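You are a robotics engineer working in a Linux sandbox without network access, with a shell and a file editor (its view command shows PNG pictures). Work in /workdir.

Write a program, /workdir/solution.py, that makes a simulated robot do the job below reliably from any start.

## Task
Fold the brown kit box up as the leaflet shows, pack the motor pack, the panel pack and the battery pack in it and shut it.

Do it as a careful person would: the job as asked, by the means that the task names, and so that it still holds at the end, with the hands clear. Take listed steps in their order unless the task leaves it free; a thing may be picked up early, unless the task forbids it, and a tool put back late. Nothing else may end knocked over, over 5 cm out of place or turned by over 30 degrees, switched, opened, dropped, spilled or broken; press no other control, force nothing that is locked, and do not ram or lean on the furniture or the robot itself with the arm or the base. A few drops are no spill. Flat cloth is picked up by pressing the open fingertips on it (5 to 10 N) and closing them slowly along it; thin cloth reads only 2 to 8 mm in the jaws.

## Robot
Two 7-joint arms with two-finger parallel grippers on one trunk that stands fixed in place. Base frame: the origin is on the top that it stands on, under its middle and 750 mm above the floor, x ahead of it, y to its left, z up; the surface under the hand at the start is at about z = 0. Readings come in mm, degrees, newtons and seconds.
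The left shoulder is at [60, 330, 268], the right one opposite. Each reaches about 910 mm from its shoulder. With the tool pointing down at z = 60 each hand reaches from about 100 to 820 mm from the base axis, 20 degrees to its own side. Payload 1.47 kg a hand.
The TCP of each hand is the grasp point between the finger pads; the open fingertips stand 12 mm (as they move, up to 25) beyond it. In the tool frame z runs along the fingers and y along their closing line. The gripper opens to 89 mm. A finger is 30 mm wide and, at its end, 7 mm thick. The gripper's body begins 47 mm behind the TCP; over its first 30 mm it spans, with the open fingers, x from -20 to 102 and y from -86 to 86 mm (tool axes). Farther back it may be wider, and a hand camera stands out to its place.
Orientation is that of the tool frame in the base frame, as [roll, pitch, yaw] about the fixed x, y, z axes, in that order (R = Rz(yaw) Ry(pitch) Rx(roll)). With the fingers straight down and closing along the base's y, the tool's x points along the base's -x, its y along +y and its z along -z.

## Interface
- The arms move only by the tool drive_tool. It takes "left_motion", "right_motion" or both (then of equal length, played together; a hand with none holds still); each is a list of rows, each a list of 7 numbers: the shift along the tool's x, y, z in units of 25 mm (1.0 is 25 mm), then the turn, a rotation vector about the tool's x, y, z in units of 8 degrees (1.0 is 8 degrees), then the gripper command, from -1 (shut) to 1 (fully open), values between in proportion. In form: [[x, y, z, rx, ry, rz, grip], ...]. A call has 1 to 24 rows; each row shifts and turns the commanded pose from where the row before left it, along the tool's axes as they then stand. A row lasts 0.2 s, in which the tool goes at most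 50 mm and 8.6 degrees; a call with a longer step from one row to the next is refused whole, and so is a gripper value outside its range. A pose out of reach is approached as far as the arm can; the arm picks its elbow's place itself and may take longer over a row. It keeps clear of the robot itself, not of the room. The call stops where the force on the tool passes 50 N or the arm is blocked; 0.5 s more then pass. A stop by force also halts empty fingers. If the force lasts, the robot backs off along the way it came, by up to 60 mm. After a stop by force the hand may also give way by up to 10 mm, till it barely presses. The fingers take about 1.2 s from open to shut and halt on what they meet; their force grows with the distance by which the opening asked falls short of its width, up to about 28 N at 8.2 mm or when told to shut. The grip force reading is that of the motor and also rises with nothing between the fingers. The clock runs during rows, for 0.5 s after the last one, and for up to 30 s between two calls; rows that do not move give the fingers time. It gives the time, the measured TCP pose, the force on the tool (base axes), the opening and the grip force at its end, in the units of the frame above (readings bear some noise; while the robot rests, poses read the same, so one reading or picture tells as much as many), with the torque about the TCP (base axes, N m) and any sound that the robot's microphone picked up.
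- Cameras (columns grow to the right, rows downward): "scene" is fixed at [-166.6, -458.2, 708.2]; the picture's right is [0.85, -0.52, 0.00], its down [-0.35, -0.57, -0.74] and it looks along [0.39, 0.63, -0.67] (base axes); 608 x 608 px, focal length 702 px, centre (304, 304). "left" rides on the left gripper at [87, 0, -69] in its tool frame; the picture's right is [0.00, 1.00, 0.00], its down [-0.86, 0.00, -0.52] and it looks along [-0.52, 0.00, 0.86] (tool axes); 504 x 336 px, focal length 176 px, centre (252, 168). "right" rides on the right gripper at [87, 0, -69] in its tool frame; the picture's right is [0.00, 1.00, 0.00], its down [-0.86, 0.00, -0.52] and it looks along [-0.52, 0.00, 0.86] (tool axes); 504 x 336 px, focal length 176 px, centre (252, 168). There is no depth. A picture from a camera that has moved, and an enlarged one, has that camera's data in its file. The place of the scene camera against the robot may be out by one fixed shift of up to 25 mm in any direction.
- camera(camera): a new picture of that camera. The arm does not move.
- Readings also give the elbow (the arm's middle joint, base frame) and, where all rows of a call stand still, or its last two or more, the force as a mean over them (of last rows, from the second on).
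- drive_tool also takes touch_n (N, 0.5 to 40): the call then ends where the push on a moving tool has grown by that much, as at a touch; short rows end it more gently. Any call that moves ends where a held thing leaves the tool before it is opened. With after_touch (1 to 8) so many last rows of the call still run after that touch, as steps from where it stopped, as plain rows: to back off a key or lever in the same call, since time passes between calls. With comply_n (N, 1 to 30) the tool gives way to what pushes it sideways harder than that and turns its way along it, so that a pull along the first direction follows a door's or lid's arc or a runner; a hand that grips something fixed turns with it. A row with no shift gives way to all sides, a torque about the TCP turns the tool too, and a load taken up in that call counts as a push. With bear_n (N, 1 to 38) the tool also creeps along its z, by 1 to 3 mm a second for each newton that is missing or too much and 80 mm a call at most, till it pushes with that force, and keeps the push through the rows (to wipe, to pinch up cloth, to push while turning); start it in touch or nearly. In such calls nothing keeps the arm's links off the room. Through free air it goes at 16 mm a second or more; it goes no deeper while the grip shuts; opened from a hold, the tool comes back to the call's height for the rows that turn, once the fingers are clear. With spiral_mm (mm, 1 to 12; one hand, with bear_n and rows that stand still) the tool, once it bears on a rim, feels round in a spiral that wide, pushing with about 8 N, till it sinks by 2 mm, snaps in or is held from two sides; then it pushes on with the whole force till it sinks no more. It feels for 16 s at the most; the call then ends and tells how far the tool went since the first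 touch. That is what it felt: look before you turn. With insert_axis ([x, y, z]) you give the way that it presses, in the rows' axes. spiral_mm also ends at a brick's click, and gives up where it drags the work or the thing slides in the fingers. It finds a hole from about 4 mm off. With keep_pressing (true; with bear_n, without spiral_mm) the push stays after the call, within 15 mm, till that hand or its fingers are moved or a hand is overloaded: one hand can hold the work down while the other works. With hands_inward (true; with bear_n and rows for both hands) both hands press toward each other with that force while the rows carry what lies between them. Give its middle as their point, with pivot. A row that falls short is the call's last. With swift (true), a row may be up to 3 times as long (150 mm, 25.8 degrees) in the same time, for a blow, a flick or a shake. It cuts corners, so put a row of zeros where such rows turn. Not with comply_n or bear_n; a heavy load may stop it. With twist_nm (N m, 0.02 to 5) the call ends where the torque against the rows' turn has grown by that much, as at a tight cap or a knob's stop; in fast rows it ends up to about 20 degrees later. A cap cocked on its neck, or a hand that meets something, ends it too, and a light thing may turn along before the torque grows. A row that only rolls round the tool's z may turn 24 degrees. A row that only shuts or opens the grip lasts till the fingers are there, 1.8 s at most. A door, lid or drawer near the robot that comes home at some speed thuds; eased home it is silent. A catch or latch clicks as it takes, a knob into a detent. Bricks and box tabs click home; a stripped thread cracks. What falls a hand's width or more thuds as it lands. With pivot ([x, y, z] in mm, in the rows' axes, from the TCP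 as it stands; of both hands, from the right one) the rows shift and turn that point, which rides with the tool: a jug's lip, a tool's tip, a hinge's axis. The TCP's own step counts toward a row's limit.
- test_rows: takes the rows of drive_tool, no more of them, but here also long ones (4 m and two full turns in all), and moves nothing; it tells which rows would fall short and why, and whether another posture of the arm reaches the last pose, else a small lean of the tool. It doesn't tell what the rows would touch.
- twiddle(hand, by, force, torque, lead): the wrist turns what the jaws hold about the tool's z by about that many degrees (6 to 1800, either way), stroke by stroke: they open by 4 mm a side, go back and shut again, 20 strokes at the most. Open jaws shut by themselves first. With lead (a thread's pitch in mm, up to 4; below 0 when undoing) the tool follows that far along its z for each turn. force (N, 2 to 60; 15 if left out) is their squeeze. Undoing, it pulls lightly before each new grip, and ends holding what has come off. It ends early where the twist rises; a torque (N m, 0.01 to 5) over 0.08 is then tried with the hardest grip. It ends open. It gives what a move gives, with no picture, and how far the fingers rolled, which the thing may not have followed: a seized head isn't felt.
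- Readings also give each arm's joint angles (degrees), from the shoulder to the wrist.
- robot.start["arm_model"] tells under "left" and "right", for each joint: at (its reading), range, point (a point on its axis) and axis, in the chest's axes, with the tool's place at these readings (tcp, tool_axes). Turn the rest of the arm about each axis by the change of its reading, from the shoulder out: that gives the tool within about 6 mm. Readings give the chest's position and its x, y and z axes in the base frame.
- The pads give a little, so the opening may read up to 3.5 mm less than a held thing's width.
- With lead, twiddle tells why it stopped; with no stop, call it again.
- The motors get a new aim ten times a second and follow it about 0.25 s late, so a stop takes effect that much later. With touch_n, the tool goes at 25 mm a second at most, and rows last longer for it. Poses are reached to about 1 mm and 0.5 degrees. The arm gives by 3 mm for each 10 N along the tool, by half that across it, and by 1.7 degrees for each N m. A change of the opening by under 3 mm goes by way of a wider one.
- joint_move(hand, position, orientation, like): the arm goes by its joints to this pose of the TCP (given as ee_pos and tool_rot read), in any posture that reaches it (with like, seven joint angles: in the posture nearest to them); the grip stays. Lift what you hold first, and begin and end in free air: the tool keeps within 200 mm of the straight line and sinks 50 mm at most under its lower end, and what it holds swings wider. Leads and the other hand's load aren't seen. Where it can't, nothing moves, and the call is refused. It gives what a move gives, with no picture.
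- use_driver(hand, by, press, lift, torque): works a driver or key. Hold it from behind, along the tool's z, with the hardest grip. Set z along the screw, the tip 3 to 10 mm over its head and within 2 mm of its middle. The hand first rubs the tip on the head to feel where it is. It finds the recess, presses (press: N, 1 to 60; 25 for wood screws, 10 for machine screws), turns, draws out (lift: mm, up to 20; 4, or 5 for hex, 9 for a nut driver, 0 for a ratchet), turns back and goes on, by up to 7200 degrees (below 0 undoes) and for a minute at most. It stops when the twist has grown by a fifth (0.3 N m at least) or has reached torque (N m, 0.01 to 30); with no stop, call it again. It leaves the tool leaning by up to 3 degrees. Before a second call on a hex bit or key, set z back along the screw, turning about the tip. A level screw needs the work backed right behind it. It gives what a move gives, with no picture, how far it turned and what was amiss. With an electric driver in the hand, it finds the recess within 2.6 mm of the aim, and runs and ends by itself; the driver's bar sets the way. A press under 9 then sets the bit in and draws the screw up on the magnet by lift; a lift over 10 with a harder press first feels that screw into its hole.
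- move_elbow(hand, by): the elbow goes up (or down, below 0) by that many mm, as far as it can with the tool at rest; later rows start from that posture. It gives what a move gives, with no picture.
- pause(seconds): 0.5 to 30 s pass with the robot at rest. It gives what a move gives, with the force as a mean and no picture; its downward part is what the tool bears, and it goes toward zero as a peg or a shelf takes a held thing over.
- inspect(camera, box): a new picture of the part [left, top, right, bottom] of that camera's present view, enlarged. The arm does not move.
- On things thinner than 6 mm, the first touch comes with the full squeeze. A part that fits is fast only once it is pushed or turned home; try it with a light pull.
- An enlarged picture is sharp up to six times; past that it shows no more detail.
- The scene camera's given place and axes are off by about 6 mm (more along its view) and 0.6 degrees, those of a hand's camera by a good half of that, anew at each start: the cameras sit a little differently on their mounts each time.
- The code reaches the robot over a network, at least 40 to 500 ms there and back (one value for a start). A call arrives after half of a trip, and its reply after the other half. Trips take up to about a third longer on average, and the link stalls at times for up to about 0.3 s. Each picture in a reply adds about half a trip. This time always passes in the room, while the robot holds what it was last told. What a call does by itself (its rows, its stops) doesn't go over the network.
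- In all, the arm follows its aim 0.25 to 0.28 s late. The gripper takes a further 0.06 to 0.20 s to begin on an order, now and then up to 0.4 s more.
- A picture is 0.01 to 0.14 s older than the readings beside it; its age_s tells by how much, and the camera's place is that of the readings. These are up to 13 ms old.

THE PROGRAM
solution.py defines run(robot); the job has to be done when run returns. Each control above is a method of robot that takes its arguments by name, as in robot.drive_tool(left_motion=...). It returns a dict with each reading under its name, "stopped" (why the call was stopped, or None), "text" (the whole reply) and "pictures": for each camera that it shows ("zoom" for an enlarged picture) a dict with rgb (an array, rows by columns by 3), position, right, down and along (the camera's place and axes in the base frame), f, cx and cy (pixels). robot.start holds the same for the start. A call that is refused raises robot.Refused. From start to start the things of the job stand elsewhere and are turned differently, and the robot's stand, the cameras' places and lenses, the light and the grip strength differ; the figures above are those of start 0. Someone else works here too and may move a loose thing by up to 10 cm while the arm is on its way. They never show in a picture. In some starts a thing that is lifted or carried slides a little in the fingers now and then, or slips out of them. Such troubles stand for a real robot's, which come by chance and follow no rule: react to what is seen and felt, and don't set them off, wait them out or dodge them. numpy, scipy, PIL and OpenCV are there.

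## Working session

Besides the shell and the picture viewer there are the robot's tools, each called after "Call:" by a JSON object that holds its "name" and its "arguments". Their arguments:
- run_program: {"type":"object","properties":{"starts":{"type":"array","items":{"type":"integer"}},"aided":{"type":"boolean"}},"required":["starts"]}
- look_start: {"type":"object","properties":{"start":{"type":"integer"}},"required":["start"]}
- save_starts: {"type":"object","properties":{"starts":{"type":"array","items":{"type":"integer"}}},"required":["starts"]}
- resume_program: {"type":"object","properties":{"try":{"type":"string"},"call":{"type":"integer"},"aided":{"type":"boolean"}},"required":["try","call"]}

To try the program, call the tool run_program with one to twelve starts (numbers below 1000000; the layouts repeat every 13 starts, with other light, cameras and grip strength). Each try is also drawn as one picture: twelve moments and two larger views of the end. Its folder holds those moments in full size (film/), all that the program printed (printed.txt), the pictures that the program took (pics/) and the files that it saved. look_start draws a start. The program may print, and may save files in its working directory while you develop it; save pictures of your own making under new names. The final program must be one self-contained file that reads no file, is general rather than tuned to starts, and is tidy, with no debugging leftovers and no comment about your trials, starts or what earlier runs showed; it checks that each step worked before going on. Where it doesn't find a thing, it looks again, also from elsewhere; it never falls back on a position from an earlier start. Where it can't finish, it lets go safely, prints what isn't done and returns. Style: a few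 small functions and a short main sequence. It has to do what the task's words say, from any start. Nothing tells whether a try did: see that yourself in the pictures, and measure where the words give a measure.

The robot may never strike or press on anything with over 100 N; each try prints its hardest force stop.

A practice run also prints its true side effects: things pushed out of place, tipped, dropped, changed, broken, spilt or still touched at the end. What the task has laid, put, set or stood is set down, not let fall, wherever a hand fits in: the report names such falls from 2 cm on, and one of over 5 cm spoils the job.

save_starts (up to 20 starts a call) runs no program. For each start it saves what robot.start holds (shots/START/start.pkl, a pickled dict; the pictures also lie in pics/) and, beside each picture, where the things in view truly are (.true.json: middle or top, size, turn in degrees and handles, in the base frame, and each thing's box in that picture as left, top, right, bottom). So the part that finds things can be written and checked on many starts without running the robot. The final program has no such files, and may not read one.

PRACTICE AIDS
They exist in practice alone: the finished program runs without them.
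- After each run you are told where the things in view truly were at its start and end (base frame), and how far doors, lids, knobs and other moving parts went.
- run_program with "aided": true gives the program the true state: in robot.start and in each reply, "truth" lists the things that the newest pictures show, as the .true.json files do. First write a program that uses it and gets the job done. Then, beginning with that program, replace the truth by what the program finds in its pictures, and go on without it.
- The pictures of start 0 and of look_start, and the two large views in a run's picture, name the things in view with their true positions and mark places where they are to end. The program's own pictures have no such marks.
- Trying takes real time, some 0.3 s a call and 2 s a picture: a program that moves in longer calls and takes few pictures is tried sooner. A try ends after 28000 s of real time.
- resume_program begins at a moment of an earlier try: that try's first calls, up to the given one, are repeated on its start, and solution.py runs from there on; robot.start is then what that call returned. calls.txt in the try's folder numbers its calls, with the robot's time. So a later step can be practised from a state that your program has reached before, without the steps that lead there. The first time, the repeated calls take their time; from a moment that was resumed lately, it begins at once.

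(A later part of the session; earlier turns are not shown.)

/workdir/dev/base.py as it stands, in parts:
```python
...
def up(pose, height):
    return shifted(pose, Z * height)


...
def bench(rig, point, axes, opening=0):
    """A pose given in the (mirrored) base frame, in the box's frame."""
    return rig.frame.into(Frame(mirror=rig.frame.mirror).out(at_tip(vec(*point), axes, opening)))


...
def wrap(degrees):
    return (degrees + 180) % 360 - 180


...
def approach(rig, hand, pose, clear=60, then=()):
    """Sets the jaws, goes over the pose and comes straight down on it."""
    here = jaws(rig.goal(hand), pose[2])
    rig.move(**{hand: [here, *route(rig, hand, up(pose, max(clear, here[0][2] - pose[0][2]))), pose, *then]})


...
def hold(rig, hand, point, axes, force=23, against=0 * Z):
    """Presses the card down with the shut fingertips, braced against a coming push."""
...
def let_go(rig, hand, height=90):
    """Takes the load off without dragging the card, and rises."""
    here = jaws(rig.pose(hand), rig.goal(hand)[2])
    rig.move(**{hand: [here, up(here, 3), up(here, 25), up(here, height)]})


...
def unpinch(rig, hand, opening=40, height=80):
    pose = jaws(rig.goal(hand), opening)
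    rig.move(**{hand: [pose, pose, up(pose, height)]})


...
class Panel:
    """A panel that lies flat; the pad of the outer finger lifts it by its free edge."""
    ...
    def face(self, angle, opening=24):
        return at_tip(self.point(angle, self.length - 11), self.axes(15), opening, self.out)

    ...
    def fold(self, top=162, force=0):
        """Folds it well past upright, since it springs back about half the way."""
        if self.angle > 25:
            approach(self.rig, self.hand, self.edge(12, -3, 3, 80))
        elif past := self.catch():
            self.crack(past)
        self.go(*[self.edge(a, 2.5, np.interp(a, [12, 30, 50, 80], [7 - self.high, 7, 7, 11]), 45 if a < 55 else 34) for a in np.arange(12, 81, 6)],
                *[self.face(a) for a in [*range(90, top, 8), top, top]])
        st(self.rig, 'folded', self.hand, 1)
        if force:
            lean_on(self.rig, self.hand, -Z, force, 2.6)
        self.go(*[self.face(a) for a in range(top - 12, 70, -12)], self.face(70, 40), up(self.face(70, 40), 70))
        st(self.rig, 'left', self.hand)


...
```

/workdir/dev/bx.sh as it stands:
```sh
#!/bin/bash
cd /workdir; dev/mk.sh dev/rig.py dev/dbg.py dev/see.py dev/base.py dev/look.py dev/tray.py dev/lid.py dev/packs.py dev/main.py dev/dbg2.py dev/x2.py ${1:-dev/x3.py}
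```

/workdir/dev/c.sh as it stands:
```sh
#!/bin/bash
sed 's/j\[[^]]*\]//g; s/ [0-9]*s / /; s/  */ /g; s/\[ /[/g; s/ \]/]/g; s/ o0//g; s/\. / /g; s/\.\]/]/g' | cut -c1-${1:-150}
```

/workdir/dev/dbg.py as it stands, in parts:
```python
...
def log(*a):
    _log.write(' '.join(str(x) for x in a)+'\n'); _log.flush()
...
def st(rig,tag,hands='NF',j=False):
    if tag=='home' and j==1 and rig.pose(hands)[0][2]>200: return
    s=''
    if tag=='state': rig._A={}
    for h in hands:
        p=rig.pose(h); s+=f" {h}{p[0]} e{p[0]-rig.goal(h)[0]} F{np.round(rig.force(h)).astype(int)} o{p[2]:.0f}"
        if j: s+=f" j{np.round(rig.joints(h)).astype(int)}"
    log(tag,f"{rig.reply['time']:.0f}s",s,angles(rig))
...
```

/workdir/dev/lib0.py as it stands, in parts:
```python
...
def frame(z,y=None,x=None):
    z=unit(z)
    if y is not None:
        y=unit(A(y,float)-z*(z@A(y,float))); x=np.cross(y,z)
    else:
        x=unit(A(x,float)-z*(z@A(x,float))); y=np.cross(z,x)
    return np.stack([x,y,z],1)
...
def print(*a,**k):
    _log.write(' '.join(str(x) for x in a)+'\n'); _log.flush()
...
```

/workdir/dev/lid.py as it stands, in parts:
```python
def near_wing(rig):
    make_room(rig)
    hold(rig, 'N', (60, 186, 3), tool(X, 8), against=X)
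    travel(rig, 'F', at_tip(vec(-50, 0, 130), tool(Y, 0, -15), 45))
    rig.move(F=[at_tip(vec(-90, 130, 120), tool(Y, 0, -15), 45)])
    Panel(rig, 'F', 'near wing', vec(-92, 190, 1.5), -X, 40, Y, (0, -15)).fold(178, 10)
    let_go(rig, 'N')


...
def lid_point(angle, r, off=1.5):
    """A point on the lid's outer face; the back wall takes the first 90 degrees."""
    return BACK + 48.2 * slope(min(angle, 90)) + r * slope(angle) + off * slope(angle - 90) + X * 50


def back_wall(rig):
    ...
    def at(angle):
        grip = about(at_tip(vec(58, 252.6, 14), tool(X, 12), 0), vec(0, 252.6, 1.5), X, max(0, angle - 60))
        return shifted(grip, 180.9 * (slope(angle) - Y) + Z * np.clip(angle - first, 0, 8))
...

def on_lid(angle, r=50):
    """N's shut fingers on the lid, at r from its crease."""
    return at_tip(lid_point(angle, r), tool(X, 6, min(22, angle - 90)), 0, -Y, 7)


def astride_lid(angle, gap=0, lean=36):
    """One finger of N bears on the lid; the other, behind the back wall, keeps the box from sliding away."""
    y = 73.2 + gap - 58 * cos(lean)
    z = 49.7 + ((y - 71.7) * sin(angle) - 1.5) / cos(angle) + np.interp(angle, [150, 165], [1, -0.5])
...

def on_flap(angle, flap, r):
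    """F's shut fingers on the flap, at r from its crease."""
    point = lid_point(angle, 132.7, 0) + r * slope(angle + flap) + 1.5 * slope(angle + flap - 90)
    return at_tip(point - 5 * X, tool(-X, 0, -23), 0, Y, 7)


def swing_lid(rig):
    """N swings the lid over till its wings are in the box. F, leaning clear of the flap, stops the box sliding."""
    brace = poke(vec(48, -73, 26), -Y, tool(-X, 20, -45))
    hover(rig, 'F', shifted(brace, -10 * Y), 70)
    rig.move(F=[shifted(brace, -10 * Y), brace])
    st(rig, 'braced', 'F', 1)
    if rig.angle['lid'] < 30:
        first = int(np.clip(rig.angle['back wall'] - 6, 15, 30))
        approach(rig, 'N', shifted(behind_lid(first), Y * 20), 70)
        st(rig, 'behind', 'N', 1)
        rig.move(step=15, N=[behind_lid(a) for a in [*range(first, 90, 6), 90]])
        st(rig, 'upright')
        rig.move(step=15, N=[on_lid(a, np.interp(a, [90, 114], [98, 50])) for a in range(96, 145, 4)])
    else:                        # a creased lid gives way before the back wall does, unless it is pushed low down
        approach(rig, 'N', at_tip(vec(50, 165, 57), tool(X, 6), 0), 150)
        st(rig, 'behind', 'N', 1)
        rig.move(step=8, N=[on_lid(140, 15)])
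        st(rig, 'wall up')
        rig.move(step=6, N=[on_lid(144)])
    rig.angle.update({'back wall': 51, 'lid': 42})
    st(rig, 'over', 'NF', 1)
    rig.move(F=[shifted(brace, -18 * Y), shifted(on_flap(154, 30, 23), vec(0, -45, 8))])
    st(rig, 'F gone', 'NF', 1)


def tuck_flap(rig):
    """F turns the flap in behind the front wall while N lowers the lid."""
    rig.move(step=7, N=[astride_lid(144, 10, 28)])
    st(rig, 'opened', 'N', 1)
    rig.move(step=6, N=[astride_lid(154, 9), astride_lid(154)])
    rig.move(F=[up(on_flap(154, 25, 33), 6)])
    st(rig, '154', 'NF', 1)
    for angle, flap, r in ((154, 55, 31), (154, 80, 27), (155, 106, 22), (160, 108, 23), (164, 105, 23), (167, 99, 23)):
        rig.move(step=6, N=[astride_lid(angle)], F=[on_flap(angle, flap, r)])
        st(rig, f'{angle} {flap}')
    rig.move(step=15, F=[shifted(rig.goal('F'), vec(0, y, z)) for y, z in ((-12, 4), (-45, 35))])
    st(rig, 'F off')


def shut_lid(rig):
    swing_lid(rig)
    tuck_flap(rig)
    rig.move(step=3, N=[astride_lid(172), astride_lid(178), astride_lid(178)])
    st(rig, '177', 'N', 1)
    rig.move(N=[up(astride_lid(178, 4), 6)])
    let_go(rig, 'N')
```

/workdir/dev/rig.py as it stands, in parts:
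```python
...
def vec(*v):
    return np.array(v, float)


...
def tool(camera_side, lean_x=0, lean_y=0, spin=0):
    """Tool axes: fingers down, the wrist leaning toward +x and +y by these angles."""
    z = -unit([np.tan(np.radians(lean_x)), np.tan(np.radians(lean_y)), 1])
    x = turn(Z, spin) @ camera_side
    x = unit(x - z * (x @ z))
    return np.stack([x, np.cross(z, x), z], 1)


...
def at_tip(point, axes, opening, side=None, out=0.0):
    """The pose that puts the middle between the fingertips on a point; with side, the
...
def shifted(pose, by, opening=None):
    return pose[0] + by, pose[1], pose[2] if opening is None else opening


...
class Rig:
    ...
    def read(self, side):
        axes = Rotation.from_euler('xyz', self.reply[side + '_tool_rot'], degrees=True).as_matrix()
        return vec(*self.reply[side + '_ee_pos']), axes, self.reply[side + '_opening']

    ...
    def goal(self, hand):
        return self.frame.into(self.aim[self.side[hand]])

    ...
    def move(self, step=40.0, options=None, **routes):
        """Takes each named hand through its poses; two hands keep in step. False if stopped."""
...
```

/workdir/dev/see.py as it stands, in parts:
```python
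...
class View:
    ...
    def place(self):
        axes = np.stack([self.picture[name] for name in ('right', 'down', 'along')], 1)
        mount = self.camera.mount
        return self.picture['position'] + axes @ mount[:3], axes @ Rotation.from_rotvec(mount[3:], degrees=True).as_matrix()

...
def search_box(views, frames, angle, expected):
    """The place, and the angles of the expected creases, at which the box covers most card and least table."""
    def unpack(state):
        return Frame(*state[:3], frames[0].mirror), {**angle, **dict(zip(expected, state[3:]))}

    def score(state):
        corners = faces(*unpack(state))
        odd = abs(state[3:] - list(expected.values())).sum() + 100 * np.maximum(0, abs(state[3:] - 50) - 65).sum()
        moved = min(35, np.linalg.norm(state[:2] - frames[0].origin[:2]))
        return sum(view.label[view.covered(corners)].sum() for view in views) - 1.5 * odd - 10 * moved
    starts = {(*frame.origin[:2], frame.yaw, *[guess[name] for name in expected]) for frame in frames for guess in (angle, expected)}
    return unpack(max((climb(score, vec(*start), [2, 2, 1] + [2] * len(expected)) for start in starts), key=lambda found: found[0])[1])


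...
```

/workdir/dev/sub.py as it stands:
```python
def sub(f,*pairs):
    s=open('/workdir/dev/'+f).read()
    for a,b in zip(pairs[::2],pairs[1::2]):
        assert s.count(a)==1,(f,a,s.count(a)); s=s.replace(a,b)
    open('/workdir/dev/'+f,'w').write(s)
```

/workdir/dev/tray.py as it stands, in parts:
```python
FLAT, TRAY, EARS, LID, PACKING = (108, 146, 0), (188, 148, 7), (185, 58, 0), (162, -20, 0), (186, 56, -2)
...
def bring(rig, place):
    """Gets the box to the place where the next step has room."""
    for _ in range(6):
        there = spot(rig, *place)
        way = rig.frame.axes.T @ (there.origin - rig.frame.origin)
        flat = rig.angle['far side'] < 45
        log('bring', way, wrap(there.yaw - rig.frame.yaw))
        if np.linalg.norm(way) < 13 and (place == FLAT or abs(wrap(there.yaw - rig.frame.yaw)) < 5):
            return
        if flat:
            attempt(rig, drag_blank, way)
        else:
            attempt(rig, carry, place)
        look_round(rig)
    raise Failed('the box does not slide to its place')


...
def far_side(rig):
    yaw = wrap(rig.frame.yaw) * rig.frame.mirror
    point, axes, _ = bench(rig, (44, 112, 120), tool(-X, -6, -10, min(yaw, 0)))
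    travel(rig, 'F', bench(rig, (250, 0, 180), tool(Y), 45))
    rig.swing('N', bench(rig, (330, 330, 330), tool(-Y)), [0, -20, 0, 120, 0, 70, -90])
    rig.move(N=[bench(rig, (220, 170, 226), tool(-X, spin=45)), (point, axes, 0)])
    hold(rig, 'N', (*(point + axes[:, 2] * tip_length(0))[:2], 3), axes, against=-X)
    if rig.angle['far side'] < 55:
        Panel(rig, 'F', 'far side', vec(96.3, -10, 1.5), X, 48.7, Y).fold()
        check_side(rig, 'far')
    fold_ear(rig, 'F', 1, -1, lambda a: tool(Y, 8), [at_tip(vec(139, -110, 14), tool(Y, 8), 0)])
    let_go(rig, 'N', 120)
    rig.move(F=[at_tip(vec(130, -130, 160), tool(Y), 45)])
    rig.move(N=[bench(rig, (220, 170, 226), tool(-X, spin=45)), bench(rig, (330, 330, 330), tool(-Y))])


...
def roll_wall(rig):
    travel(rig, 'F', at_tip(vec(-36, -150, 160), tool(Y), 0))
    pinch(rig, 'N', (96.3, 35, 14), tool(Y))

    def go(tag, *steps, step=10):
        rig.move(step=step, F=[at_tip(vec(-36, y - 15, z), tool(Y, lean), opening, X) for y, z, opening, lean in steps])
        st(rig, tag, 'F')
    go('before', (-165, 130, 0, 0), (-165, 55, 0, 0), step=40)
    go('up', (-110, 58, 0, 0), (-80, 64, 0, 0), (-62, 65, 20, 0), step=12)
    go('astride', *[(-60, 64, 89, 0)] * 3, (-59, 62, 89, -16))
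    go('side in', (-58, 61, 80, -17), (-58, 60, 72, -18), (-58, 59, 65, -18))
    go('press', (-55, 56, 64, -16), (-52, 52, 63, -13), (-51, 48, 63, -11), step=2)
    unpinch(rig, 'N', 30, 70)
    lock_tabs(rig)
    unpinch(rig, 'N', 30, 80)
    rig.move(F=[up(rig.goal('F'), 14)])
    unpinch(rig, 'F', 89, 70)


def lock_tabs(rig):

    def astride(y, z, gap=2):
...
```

```bash
cd /workdir && python3 - <<'E'
import glob,re,collections
C=collections.Counter()
for f in sorted(glob.glob('runs/06[78]*/log.txt')+glob.glob('runs/070*/log.txt')):
    L=open(f).read().split('\n'); step='start'
    for i,l in enumerate(L):
        if l.startswith('===='): step=l.split()[1]
        if l.startswith('   !') and 'heard' not in l and 'as was asked' not in l:
            nxt=next((x.split()[0] for x in L[i+1:] if x and not x.startswith(' ')),'')
            t=re.sub(r'[\d.]+','#',l[5:])[:110]; m=re.findall(r'short by ([\d.]+)',l)
            C[(step,nxt,t)]+=1
            if m: print(f[5:16],'after',step,'before',nxt,l[5:170])
for k,v in sorted(C.items()):
    if 'short' not in k[2] and 'reach' not in k[2]: print(v,k)
E
```

```text
067_start57 after clear_the_way before ==== 334 right hand out of reach, approached as far as the arm can: row 1 (row 1: the arm would meet the other arm; short by 6.0 mm and 0.0 degrees)
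068_start74 after clear_the_way before TROUBLE 309 left hand out of reach, approached as far as the arm can: row 1 (row 1: the arm would meet the other arm; short by 7.0 mm and 0.0 degrees)
068_start74 after clear_the_way before ==== 311 left hand out of reach, approached as far as the arm can: row 1 (row 1: the arm would meet the other arm; short by 7.0 mm and 0.0 degrees)
068_start74 after clear_the_way before ==== 312 left hand out of reach, approached as far as the arm can: row 1 (row 1: the arm would meet the other arm; short by 10.0 mm and 0.0 degrees)
068_start74 after clear_the_way before ==== 313 left hand out of reach, approached as far as the arm can: row 1 (row 1: the arm would meet the other arm; short by 6.0 mm and 0.0 degrees)
070_start90 after clear_the_way before TROUBLE 389 right hand out of reach, approached as far as the arm can: row 3 (row 3: the arm would meet the other arm; short by 11.0 mm and 1.0 degrees)
070_start90 after clear_the_way before TROUBLE 417 right hand out of reach, approached as far as the arm can: row 3 (row 3: the arm would meet the other arm; short by 8.0 mm and 1.0 degrees)
070_start90 after clear_the_way before table 443 right hand out of reach, approached as far as the arm can: row 3 (row 3: the arm would meet the other arm; short by 4.0 mm and 0.0 degrees)
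070_start90 after clear_the_way before swept 444 right hand out of reach, approached as far as the arm can: row 1 (row 1: the arm would meet the other arm; short by 3.0 mm and 0.0 degrees)
070_start90 after clear_the_way before TROUBLE 445 right hand out of reach, approached as far as the arm can: row 1 (row 1: the arm would meet the other arm; short by 11.0 mm and 1.0 degrees)
070_start90 after clear_the_way before table 472 right hand out of reach, approached as far as the arm can: row 3 (row 3: the arm would meet the other arm; short by 6.0 mm and 0.0 degrees)
070_start90 after clear_the_way before swept 474 right hand out of reach, approached as far as the arm can: row 1 (row 1: the arm would meet the other arm; short by 4.0 mm and 0.0 degrees)
070_start90 after clear_the_way before swept 475 right hand out of reach, approached as far as the arm can: row 2 (row 2: the arm would meet the other arm; short by 3.0 mm and 0.0 degrees)
070_start90 after clear_the_way before folded 476 right hand out of reach, approached as far as the arm can: row 1 (row 1: the arm would meet the other arm; short by 6.0 mm and 0.0 degrees)
070_start90 after clear_the_way before AGAIN 483 right hand out of reach, approached as far as the arm can: row 1 (row 1: the arm would meet the other arm; short by 4.0 mm and 0.0 degrees)
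1 ('back_ears', 'TROUBLE', '# stopped in row # (left hand): the held thing left the tool')
1 ('back_wall', 'TROUBLE', '# stopped in row # (left hand): the held thing left the tool')
2 ('back_wall', 'TROUBLE', '# stopped in row # (right hand): the held thing left the tool')
12 ('front_wall', '====', '# stopped in row # (left hand): the held thing left the tool')
14 ('front_wall', '====', '# stopped in row # (right hand): the held thing left the tool')
1 ('front_wall', 'TROUBLE', '# stopped in row # (right hand): the held thing left the tool')
7 ('front_wall', 'deep', '# stopped in row # (left hand): the held thing left the tool')
10 ('front_wall', 'deep', '# stopped in row # (right hand): the held thing left the tool')
4 ('front_wall', 'lean', '# stopped in row # (left hand): the held thing left the tool')
4 ('front_wall', 'lean', '# stopped in row # (right hand): the held thing left the tool')
3 ('front_wall', 'press', '# stopped in row # (right hand): the held thing left the tool')
1 ('front_wall', 'reset', '# stopped in row # (right hand): the held thing left the tool')
22 ('front_wall', 'roll', '# stopped in row # (left hand): the held thing left the tool')
19 ('front_wall', 'roll', '# stopped in row # (right hand): the held thing left the tool')
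2 ('front_wall', 'squeezed', '# stopped in row # (left hand): the held thing left the tool')
5 ('front_wall', 'squeezed', '# stopped in row # (right hand): the held thing left the tool')
6 ('near_side', 'curled', '# stopped in row # (right hand): the held thing left the tool')
1 ('near_wing', 'TROUBLE', '# stopped in row # (right hand): the force on the tool passed its limit at # N (the readings are from after th')
2 ('near_wing', 'first', '# stopped in row # (right hand): the held thing left the tool')
1 ('near_wing', 'lean', '# stopped in row # (right hand): the held thing left the tool')
5 ('pack_box', 'TROUBLE', '# stopped in row # (left hand): the force on the tool passed its limit at # N (the readings are from after the')
4 ('pack_box', 'TROUBLE', '# stopped in row # (right hand): the force on the tool passed its limit at # N (the readings are from after th')
1 ('roll_wall', 'TROUBLE', '# stopped in row # (left hand): the force on the tool passed its limit at # N (the readings are from after the')
1 ('start', 'TROUBLE', '# stopped in row # (left hand): the force on the tool passed its limit at # N (the readings are from after the')
2 ('start', 'TROUBLE', '# stopped in row # (right hand): the force on the tool passed its limit at # N (the readings are from after th')
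2 ('survey', 'TROUBLE', '# stopped in row # (left hand): the force on the tool passed its limit at # N (the readings are from after the')
1 ('trials', '177', '# stopped in row # (left hand): the held thing left the tool')
1 ('trials', '====', '# stopped in row # (left hand): the held thing left the tool')
1 ('trials', 'AGAIN', '# stopped in row # (right hand): the held thing left the tool')
1 ('trials', 'TROUBLE', '# stopped in row # (right hand): the force on the tool passed its limit at # N (the readings are from after th')
```

```bash
cd /workdir && for s in 068_start77 068_start72 068_start69; do echo "# $s"; sed -n '/^press/,/==== roll_wall/p' runs/$s/log.txt | grep -v "left the tool" | dev/c.sh 200 | head -24; grep -A1 "^====" runs/$s/log.txt | grep -o "wt=[0-9]*" | tr '\n' ' '; echo; done
```

```text
# 068_start77
press F[-72.7 -64.4 67.7] e[-1.9 1.6 5.8] F[-2 -10 15] o65 ns=90 wt=38 box[-1 3 2] -2
 see look True err[1.7 2] -0.2 moved [1.4 8.5] wt=44/38 iw=48/52
roll N[56 -59.4 36.9] e[1 -1.9 4.5] F[-2 0 8] o36 F[-69.9 -72 67.4] e[0.5 4.1 5.5] F[-3 5 8] o65 fs=86 iw=101 wt=50 box[-1 -3 2] 0
deep N[55 -66 32.5] e[0 1.5 -0.5] F[2 1 1] o12 F[-70.8 -72 70.8] e[-0.3 -0.2 0] F[-3 0 0] o63 iw=121 wt=55 box[-2 0 2] 0
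squeezed N[55 -66.2 33.7] e[0 1.3 -1.3] F[2 -1 -1] o9 F[-70.9 -71.6 71.3] e[-0.4 0.2 0.5] F[-2 0 0] o63 wt=58 box[-1 1 3] 0 t1
loose N[54.9 -67.6 33.6] e[-0.1 -0.1 0.6] F[1 -2 3] o12 F[-70.1 -72 70.8] e[0.4 -0.1 0] F[-1 0 1] o63 wt=54 box[0 0 2] 0
 ! 212 heard: click, click
lean F[-67.6 -68.7 62.1] e[2.9 3.2 12.5] F[0 -7 27] o67 fs=89 iw=101 nbe=-16 wt=80 box[1 1 2] 0
 see look_round True err[1 0.4] 0.5 moved [1.4 -0.8] fw=90/89 wt=87/83 iw=92/96 fs=90/89 ns=90/90 ffe=90/90 nfe=90/90
==== roll_wall done, calls 224
wt=5 wt=83 wt=83 wt=83 wt=83 wt=82 wt=82 wt=82 wt=80 
# 068_start72
press F[-72.8 -65.3 67.8] e[-2 0.7 5.9] F[-5 -10 17] o65 iw=48 wt=43 box[-1 4 2] -2
 see look True err[1.7 0.3] -0.2 moved [2.2 7] wt=43/43 iw=48/46
roll N[56.7 -57.6 34] e[0 0 0] F[0 1 1] o35 F[-72 -71.3 64.3] e[-1.3 3.9 2.4] F[-1 1 5] o64 iw=58 wt=91 box[-2 0 2] -0
deep N[54.8 -68 32.8] e[-0.2 -0.5 -0.2] F[-1 1 -4] o17 F[-72.6 -71.6 69.4] e[0 0 2] F[-1 -1 3] o64 iw=99 wt=73 box[0 -3 4] -0 t1
squeezed N[55.4 -67.9 34.2] e[0.4 -0.4 -0.8] F[1 0 -2] o9 F[-72.5 -71.3 69.3] e[0 0.4 1.9] F[0 0 3] o63 iw=109 box[0 0 6] -0 t2
loose N[55.2 -68.4 34.3] e[0 0 0] F[0 0 1] o11 F[-72.7 -71.5 68] e[-0.2 0.1 0.6] F[1 0 0] o63 iw=104 box[1 -1 2] -0
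 ! 195 heard: click, click
lean F[-69.2 -69.1 60.7] e[3.3 2.5 13.7] F[2 -10 29] o67 iw=92 wt=88 box[1 -1 2] -0
 see look_round True err[0.9 -0.3] -0.0 moved [2.3 -0.9] fw=89/89 wt=87/88 iw=92/91 fs=90/89 ns=90/90 ffe=90/90 nfe=90/90
==== roll_wall done, calls 207
wt=7 wt=88 wt=88 wt=88 wt=88 wt=88 wt=88 wt=88 wt=87 
# 068_start69
press F[-72.3 -67.7 68.1] e[-1.5 -1.7 6.2] F[-4 -10 14] o66 iw=63 wt=27 box[-1 2 2] -2
 see look True err[1.8 1.6] -0.4 moved [1.6 7.4] wt=33/26 iw=56/62
roll N[54.8 -57.5 31.8] e[0 0 0] F[0 0 2] o36 F[-71.1 -72.2 68] e[-0.3 2.7 6.1] F[-2 -1 12] o65 fs=85 iw=112 wt=31 box[-1 -2 2] -1
deep N[55.7 -67.9 32.8] e[0.7 -0.4 -0.2] F[2 -1 -1] o18 F[-71.2 -71.9 71.8] e[-0.1 0.3 0.8] F[-1 2 -1] o63 iw=125 wt=42 box[-1 -4 6] 0 t1
squeezed N[55.9 -67.9 34.2] e[0.9 -0.4 -0.8] F[1 -2 -2] o12 F[-71.2 -71.9 72.2] e[-0.1 0.3 1.2] F[-2 2 1] o63 wt=51 box[-1 -2 7] 0 t1
loose N[55.4 -68.2 33.5] e[0.4 -0.7 0.5] F[2 -1 -2] o12 F[-71.6 -72.6 71.4] e[-0.4 -0.4 0.4] F[-2 1 0] o63 iw=122 wt=54 box[-2 -3 6] 1 t1
squeezed N[55.5 -67.6 33.9] e[0.5 -0.1 -1.1] F[3 -1 -2] o10 F[-71.4 -72.1 71.7] e[-0.3 0.1 0.7] F[-2 2 0] o63 wt=58 box[-1 0 7] 0 t1
loose N[55.1 -68 32.6] e[0.1 -0.5 -0.4] F[2 -2 0] o10 F[-71.6 -72.5 71.4] e[-0.5 -0.3 0.4] F[-3 1 0] o63 box[-2 -1 5] 0 t1
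 ! 214 heard: click, click
lean F[-69.7 -68.5 61.4] e[1.4 3.8 13.8] F[-1 -7 27] o68 fs=89 iw=101 wt=80 box[-2 1 2] 0
 see look_round True err[0.6 1] -0.5 moved [-0.1 0.3] fw=89/90 wt=87/81 iw=92/98 fs=89/89 ns=91/90 ffe=90/90 nfe=90/90
==== roll_wall done, calls 223
wt=4 wt=81 wt=81 wt=81 wt=81 wt=80 wt=80 wt=80 wt=79 
```

```bash
cd /workdir && python3 - <<'E'
exec(open('dev/sub.py').read())
sub('lid.py',"X, max(0, angle - 60))","X, max(0, angle - 54))")
s=open('dev/lid.py').read()
i=s.index('def on_lid('); j=s.index('def on_flap(')
s=s[:i]+'''def on_lid(angle, r=50):
    """N's shut fingers on the lid, at r from its crease."""
    lean = min(22, angle - 90, max(0, 178 - angle))
    deep = np.interp(angle, [150, 165], [0, 1.5])
    return at_tip(lid_point(angle, r, 1.5 - deep), tool(X, 6, lean), 0, -Y, 7)


'''+s[j:s.index('def tuck_flap(')]+'''def tuck_flap(rig):
    """F turns the flap in behind the front wall while N lowers the lid. F slides toward the
    crease as it pushes: that lifts the lid against N, whose friction keeps the box in place."""
    rig.move(step=10, N=[on_lid(149), on_lid(154)])
    rig.move(F=[up(on_flap(154, 25, 33), 6)])
    st(rig, '154', 'NF', 1)
    for angle, flap, r in ((154, 55, 32), (154, 80, 28), (155, 106, 23), (160, 108, 23), (164, 105, 23), (167, 99, 23)):
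        rig.move(step=6, N=[on_lid(angle)], F=[on_flap(angle, flap, r)])
        st(rig, f'{angle} {flap}')
    rig.move(step=15, F=[shifted(rig.goal('F'), vec(0, y, z)) for y, z in ((-12, 4), (-45, 35))])
    st(rig, 'F off')


def shut_lid(rig):
    swing_lid(rig)
    tuck_flap(rig)
    rig.move(step=3, N=[on_lid(172), on_lid(178)])
    st(rig, '177', 'N')
    let_go(rig, 'N')
'''
open('dev/lid.py','w').write(s)
sub('lid.py',"approach(rig, 'N', at_tip(vec(50, 165, 57), tool(X, 6), 0), 150)","approach(rig, 'N', at_tip(vec(50, 200, 57), tool(X, 12), 0), 150)",
"""    rig.move(F=[at_tip(vec(-90, 130, 120), tool(Y, 0, -15), 45)])
    Panel(rig, 'F', 'near wing', vec(-92, 190, 1.5), -X, 40, Y, (0, -15)).fold(178, 10)
""","""    rig.move(F=[at_tip(vec(*point), tool(Y, 0, -15), 45) for point in ((-90, 110, 100), (-115, 150, 60))])
    Panel(rig, 'F', 'near wing', vec(-92, 188, 1.5), -X, 40, Y, (0, -15)).fold(178, 10)
    rig.move(F=[shifted(rig.goal('F'), vec(0, -60, 20))])
""")
sub('base.py',"up(self.face(70, 40), 70))","up(self.face(70, 40), 1.4 * self.length))")
sub('tray.py',"rig.move(F=[at_tip(vec(130, -130, 160), tool(Y), 45)])","rig.move(F=[bench(rig, (250, 0, 180), tool(Y), 45)])",
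"if np.linalg.norm(way) < 13 and (place == FLAT or abs(wrap(there.yaw - rig.frame.yaw)) < 5):",
"if np.linalg.norm(way) < (13 if place == FLAT else 9) and (place == FLAT or abs(wrap(there.yaw - rig.frame.yaw)) < 5):",
"""    unpinch(rig, 'F', 89, 70)
""","""    unpinch(rig, 'F', 89, 70)
    st(rig, 'locked', '')
    hold(rig, 'F', (-20, -62, 51), tool(Y, 0, 5), 20)
    let_go(rig, 'F')
""")
sub('see.py',"""    starts = {(*frame.origin[:2], frame.yaw, *[guess[name] for name in expected]) for frame in frames for guess in (angle, expected)}""",
"""    guesses = [angle, expected] + [{**angle, 'lid': lid} for lid in (0, 25) if angle['lid'] > 30]
    starts = {(*frame.origin[:2], frame.yaw, *[guess[name] for name in expected]) for frame in frames for guess in guesses}""")
E
cat dev/data.py dev/t0.py
```

```text
import json,glob,os,numpy as np
from PIL import Image
def load(p):
    d=json.load(open(p[:-4]+'.json')); d['rgb']=np.array(Image.open(p).convert('RGB')); d['file']=p
    for k in('position','right','down','along'): d[k]=np.array(d[k])
    return d
def looks(run):
    fs=[f for f in sorted(glob.glob(f'/workdir/runs/{run}/pics/*.png'),key=lambda f:int(os.path.basename(f).split('_')[0])) if not os.path.basename(f).startswith('000')]
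    out=[];i=0
    for l in open(f'/workdir/runs/{run}/looks.jsonl'):
        d=json.loads(l); P={}
        for cam,pos in d['pics'].items():
            if i>=len(fs): return out
            assert fs[i].endswith(cam+'.png'),(fs[i],cam)
            P[cam]=fs[i]; i+=1
        d['files']=P; out.append(d)
    return out
def sheet(ims,cols,path='/tmp/m.png',scale=1):
    h=max(i.shape[0] for i in ims); w=max(i.shape[1] for i in ims)
    S=np.zeros((h*((len(ims)+cols-1)//cols),w*cols,3),np.uint8)
    for k,i in enumerate(ims): S[k//cols*h:k//cols*h+i.shape[0],k%cols*w:k%cols*w+i.shape[1]]=i
    I=Image.fromarray(S)
    if scale!=1: I=I.resize((int(I.width*scale),int(I.height*scale)),Image.LANCZOS)
    I.save(path)
import sys; sys.path.insert(0,'/workdir/dev')
from data import *
import cv2,time,collections
np.set_printoptions(precision=1,suppress=True,linewidth=200)
for f in('rig','base','see'): exec(open(f'/workdir/dev/{f}.py').read())
def true_state(d):
    T=d['truth']; t=T['brown kit box']; m=1 if cos(t['yaw'])>0 else -1
    fr=Frame(t['centre'][0],t['centre'][1],wrap(t['yaw']-(180 if m<0 else 0)),m); A={n:0 for n in PANELS}
    for n,t2 in T.items():
        if 'now' in t2:
            w=n.replace('lid wing','wing').replace('lid flap','flap').split()
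            if w[0] in('left','right'): w[0]='far' if (w[0]=='right')==(m>0) else 'near'
            A[' '.join(w)]=t2['now'] if abs(t2['now'])>2 else 0
    A['floor']=t['tilt']; A['back wall']=A['back wall']-t['tilt'] if A['back wall']>t['tilt']+3 else 0
    return fr,A
def cameras(L): return {c:Camera(load(f)) for c,f in L[0]['files'].items()}
def views(d,C): return [View(C[c],load(f)) for c,f in d['files'].items()]
def draw(v,corners,k=3,box=None):
    im=cv2.resize(v.picture['rgb'],None,fx=k,fy=k,interpolation=cv2.INTER_CUBIC)
    for f in v.project(corners): cv2.polylines(im,[np.round(((f+.5)*k-.5)*16).astype(np.int32)],True,(255,255,0),1,cv2.LINE_AA,4)
    p=v.rim[:,:2]/v.rim[:,2:]*v.picture['f']+(v.picture['cx'],v.picture['cy'])
    for q in p*k: im[min(int(q[1]),im.shape[0]-1),min(int(q[0]),im.shape[1]-1)]=(255,0,0)
    return im
def calibrate(L,C):
    S=[i for i,d in enumerate(L) if d['by'][0]=='survey']; S=[S[0]-1,*S[:6]]
    V=[v for i in S for v in views(L[i],C)]; fr,A=true_state(L[S[-1]])
    f2,_=fit_box(V,fr,A,[C['left'],C['right']]); return V,fr,f2,A
```

```bash
cd /workdir && cat dev/b.sh && dev/b.sh && wc -l solution.py dev/{rig,see,base,look,tray,lid,packs,main,dbg,dbg2}.py && python -c "import solution"
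```

```text
#!/bin/bash
cd /workdir; dev/mk.sh dev/rig.py dev/dbg.py dev/see.py dev/base.py dev/look.py dev/tray.py dev/lid.py dev/packs.py dev/main.py dev/dbg2.py; python3 -c "import os;os.chdir('/tmp');exec(open('/workdir/solution.py').read())"
  1288 solution.py
   170 dev/rig.py
   218 dev/see.py
   250 dev/base.py
   117 dev/look.py
   202 dev/tray.py
   112 dev/lid.py
    84 dev/packs.py
    54 dev/main.py
    54 dev/dbg.py
    27 dev/dbg2.py
  2576 total
```

```bash
cd /workdir && cat dev/lid.py dev/main.py
```

```text
def near_wing(rig):
    make_room(rig)
    hold(rig, 'N', (60, 186, 3), tool(X, 8), against=X)
    travel(rig, 'F', at_tip(vec(-50, 0, 130), tool(Y, 0, -15), 45))
    rig.move(F=[at_tip(vec(*point), tool(Y, 0, -15), 45) for point in ((-90, 110, 100), (-115, 150, 60))])
    Panel(rig, 'F', 'near wing', vec(-92, 188, 1.5), -X, 40, Y, (0, -15)).fold(178, 10)
    rig.move(F=[shifted(rig.goal('F'), vec(0, -60, 20))])
    let_go(rig, 'N')


def far_wing(rig):
    hold(rig, 'F', (-55, 186, 3), tool(-X, -5), against=-X)
    Panel(rig, 'N', 'far wing', vec(92, 190, 1.5), X, 40, -Y).fold(178, 10)
    let_go(rig, 'F')


def fold_flap(rig):
    hold(rig, 'F', (40, 132, 3), tool(X, 0, -8), against=-Y)
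    Panel(rig, 'N', 'flap', vec(58, 252.6, 1.5), Y, 39.9, X, (12, 0)).fold(108)
    let_go(rig, 'F')


def slope(angle):
    return vec(0, cos(angle), sin(angle))


def lid_point(angle, r, off=1.5):
    """A point on the lid's outer face; the back wall takes the first 90 degrees."""
    return BACK + 48.2 * slope(min(angle, 90)) + r * slope(angle) + off * slope(angle - 90) + X * 50


def back_wall(rig):
    """Lifts the lid by its flap till the back wall stands against the ears, and lets it spring back."""
    def at(angle):
        grip = about(at_tip(vec(58, 252.6, 14), tool(X, 12), 0), vec(0, 252.6, 1.5), X, max(0, angle - 54))
        return shifted(grip, 180.9 * (slope(angle) - Y) + Z * np.clip(angle - first, 0, 8))
    first = int(max(0, rig.angle['back wall'] + 0.73 * rig.angle['lid']))
    if first > 24:
        return
    hold(rig, 'F', (-40, -25, 3), tool(X, 0, -5), 15)
    pinch(rig, 'N', vec(58, 71.7, 14) + 180.9 * slope(first), tool(X, 12), 70, 60)
    rig.move(step=20, N=[at(a) for a in [*range(first + 5, 96, 5), *[96] * 8]])
    st(rig, 'lifted', 'NF')
    rig.move(N=[at(a) for a in range(92, 35, -8)])
    unpinch(rig, 'N', 50, 60)
    st(rig, 'let go', 'N')
    let_go(rig, 'F')


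def behind_lid(angle):
    """N's shut fingers behind the lid's free edge."""
    down = np.interp(angle, [30, 45, 90], [9, 12, 34])
    return at_tip(lid_point(angle, 132.7) - Z * down, tool(X, np.interp(angle, [50, 80], [12, 4])), 0, -Y, 7)


def on_lid(angle, r=50):
    """N's shut fingers on the lid, at r from its crease."""
    lean = min(22, angle - 90, max(0, 178 - angle))
    deep = np.interp(angle, [150, 165], [0, 1.5])
    return at_tip(lid_point(angle, r, 1.5 - deep), tool(X, 6, lean), 0, -Y, 7)


def on_flap(angle, flap, r):
    """F's shut fingers on the flap, at r from its crease."""
    point = lid_point(angle, 132.7, 0) + r * slope(angle + flap) + 1.5 * slope(angle + flap - 90)
    return at_tip(point - 5 * X, tool(-X, 0, -23), 0, Y, 7)


def swing_lid(rig):
    """N swings the lid over till its wings are in the box. F, leaning clear of the flap, stops the box sliding."""
    brace = poke(vec(48, -73, 26), -Y, tool(-X, 20, -45))
    hover(rig, 'F', shifted(brace, -10 * Y), 70)
    rig.move(F=[shifted(brace, -10 * Y), brace])
    st(rig, 'braced', 'F', 1)
    if rig.angle['lid'] < 30:
        first = int(np.clip(rig.angle['back wall'] - 6, 15, 30))
        approach(rig, 'N', shifted(behind_lid(first), Y * 20), 70)
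        st(rig, 'behind', 'N', 1)
        rig.move(step=15, N=[behind_lid(a) for a in [*range(first, 90, 6), 90]])
        st(rig, 'upright')
        rig.move(step=15, N=[on_lid(a, np.interp(a, [90, 114], [98, 50])) for a in range(96, 145, 4)])
    else:                        # a creased lid gives way before the back wall does, unless it is pushed low down
        approach(rig, 'N', at_tip(vec(50, 200, 57), tool(X, 12), 0), 150)
        st(rig, 'behind', 'N', 1)
        rig.move(step=8, N=[on_lid(140, 15)])
        st(rig, 'wall up')
        rig.move(step=6, N=[on_lid(144)])
    rig.angle.update({'back wall': 51, 'lid': 42})
    st(rig, 'over', 'NF', 1)
    rig.move(F=[shifted(brace, -18 * Y), shifted(on_flap(154, 30, 23), vec(0, -45, 8))])
    st(rig, 'F gone', 'NF', 1)


def tuck_flap(rig):
    """F turns the flap in behind the front wall while N lowers the lid. F slides toward the
    crease as it pushes: that lifts the lid against N, whose friction keeps the box in place."""
    rig.move(step=10, N=[on_lid(149), on_lid(154)])
    rig.move(F=[up(on_flap(154, 25, 33), 6)])
    st(rig, '154', 'NF', 1)
    for angle, flap, r in ((154, 55, 32), (154, 80, 28), (155, 106, 23), (160, 108, 23), (164, 105, 23), (167, 99, 23)):
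        rig.move(step=6, N=[on_lid(angle)], F=[on_flap(angle, flap, r)])
        st(rig, f'{angle} {flap}')
    rig.move(step=15, F=[shifted(rig.goal('F'), vec(0, y, z)) for y, z in ((-12, 4), (-45, 35))])
    st(rig, 'F off')


def shut_lid(rig):
    swing_lid(rig)
    tuck_flap(rig)
    rig.move(step=3, N=[on_lid(172), on_lid(178)])
    st(rig, '177', 'N')
    let_go(rig, 'N')
def attempt(rig, action, *arguments):
    """Tries an action; where it goes wrong, the hands back off."""
    try:
        action(rig, *arguments)
        return True
    except (Failed, rig.robot.Refused) as trouble:
        print(f'{action.__name__}: {trouble}')
        log('TROUBLE', action.__name__, trouble); st(rig, 'at', j=1)
        back_off(rig)
        return False


# each step, where the box lies for it, the angles at which it leaves the creases and the least that will do
STEPS = (
    (survey, FLAT, {}, {}),
    (far_side, FLAT, {'far side': 74, 'far front ear': 76, 'far back ear': -10}, {'far side': 55, 'far front ear': 55}),
    (near_side, TRAY, {'near side': 70, 'near front ear': 76, 'near back ear': -12}, {'near side': 55, 'near front ear': 55}),
    (front_wall, TRAY, {'front wall': 38, 'wall top': 8, 'inner wall': 22}, {'front wall': 20}),
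    (roll_wall, TRAY, ROLLED, {'front wall': 78, 'inner wall': 70}),
    (back_ears, EARS, {'near back ear': 92, 'far back ear': 92}, {'near back ear': 75, 'far back ear': 75}),
    (clear_the_way, EARS, {}, {}),
    (near_wing, LID, {'near wing': 94}, {'near wing': 85}),
    (far_wing, LID, {'far wing': 94}, {'far wing': 85}),
    (fold_flap, LID, {'flap': 56}, {'flap': 40}),
    (back_wall, LID, {'back wall': 33, 'lid': 3, 'flap': 52}, {'back wall': 18}),
    (pack_box, PACKING, {}, {}),
    (shut_lid, PACKING, SHUT, {'back wall': 78, 'lid': 80}),
)


def achieve(rig, step, place, expected, least):
    """Does a step, and again if it goes wrong or the panels do not stand at their least angles."""
    for _ in range(4):
        bring(rig, place)
        went_well = attempt(rig, step)
        look_round(rig, expected)
        if went_well and all(rig.angle[panel] >= angle for panel, angle in least.items()):
            log('====', step.__name__, 'done, calls', rig.robot.n); st(rig, 'state', '')
            return
        log('AGAIN', step.__name__); st(rig, 'state', '')
    raise Failed(f'{step.__name__} did not work')


def run(robot):
    rig, left = Rig(robot), list(STEPS)
    try:
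        find_blank(rig)
        while left:
            achieve(rig, *left[0])
            left.pop(0)
    except (Failed, robot.Refused) as trouble:
        back_off(rig)
        print(f'Stopped: {trouble}. Not done:', ', '.join(step.__name__.replace('_', ' ') for step, *_ in left))
        log('FAILED', trouble); st(rig, 'at', j=1)
```

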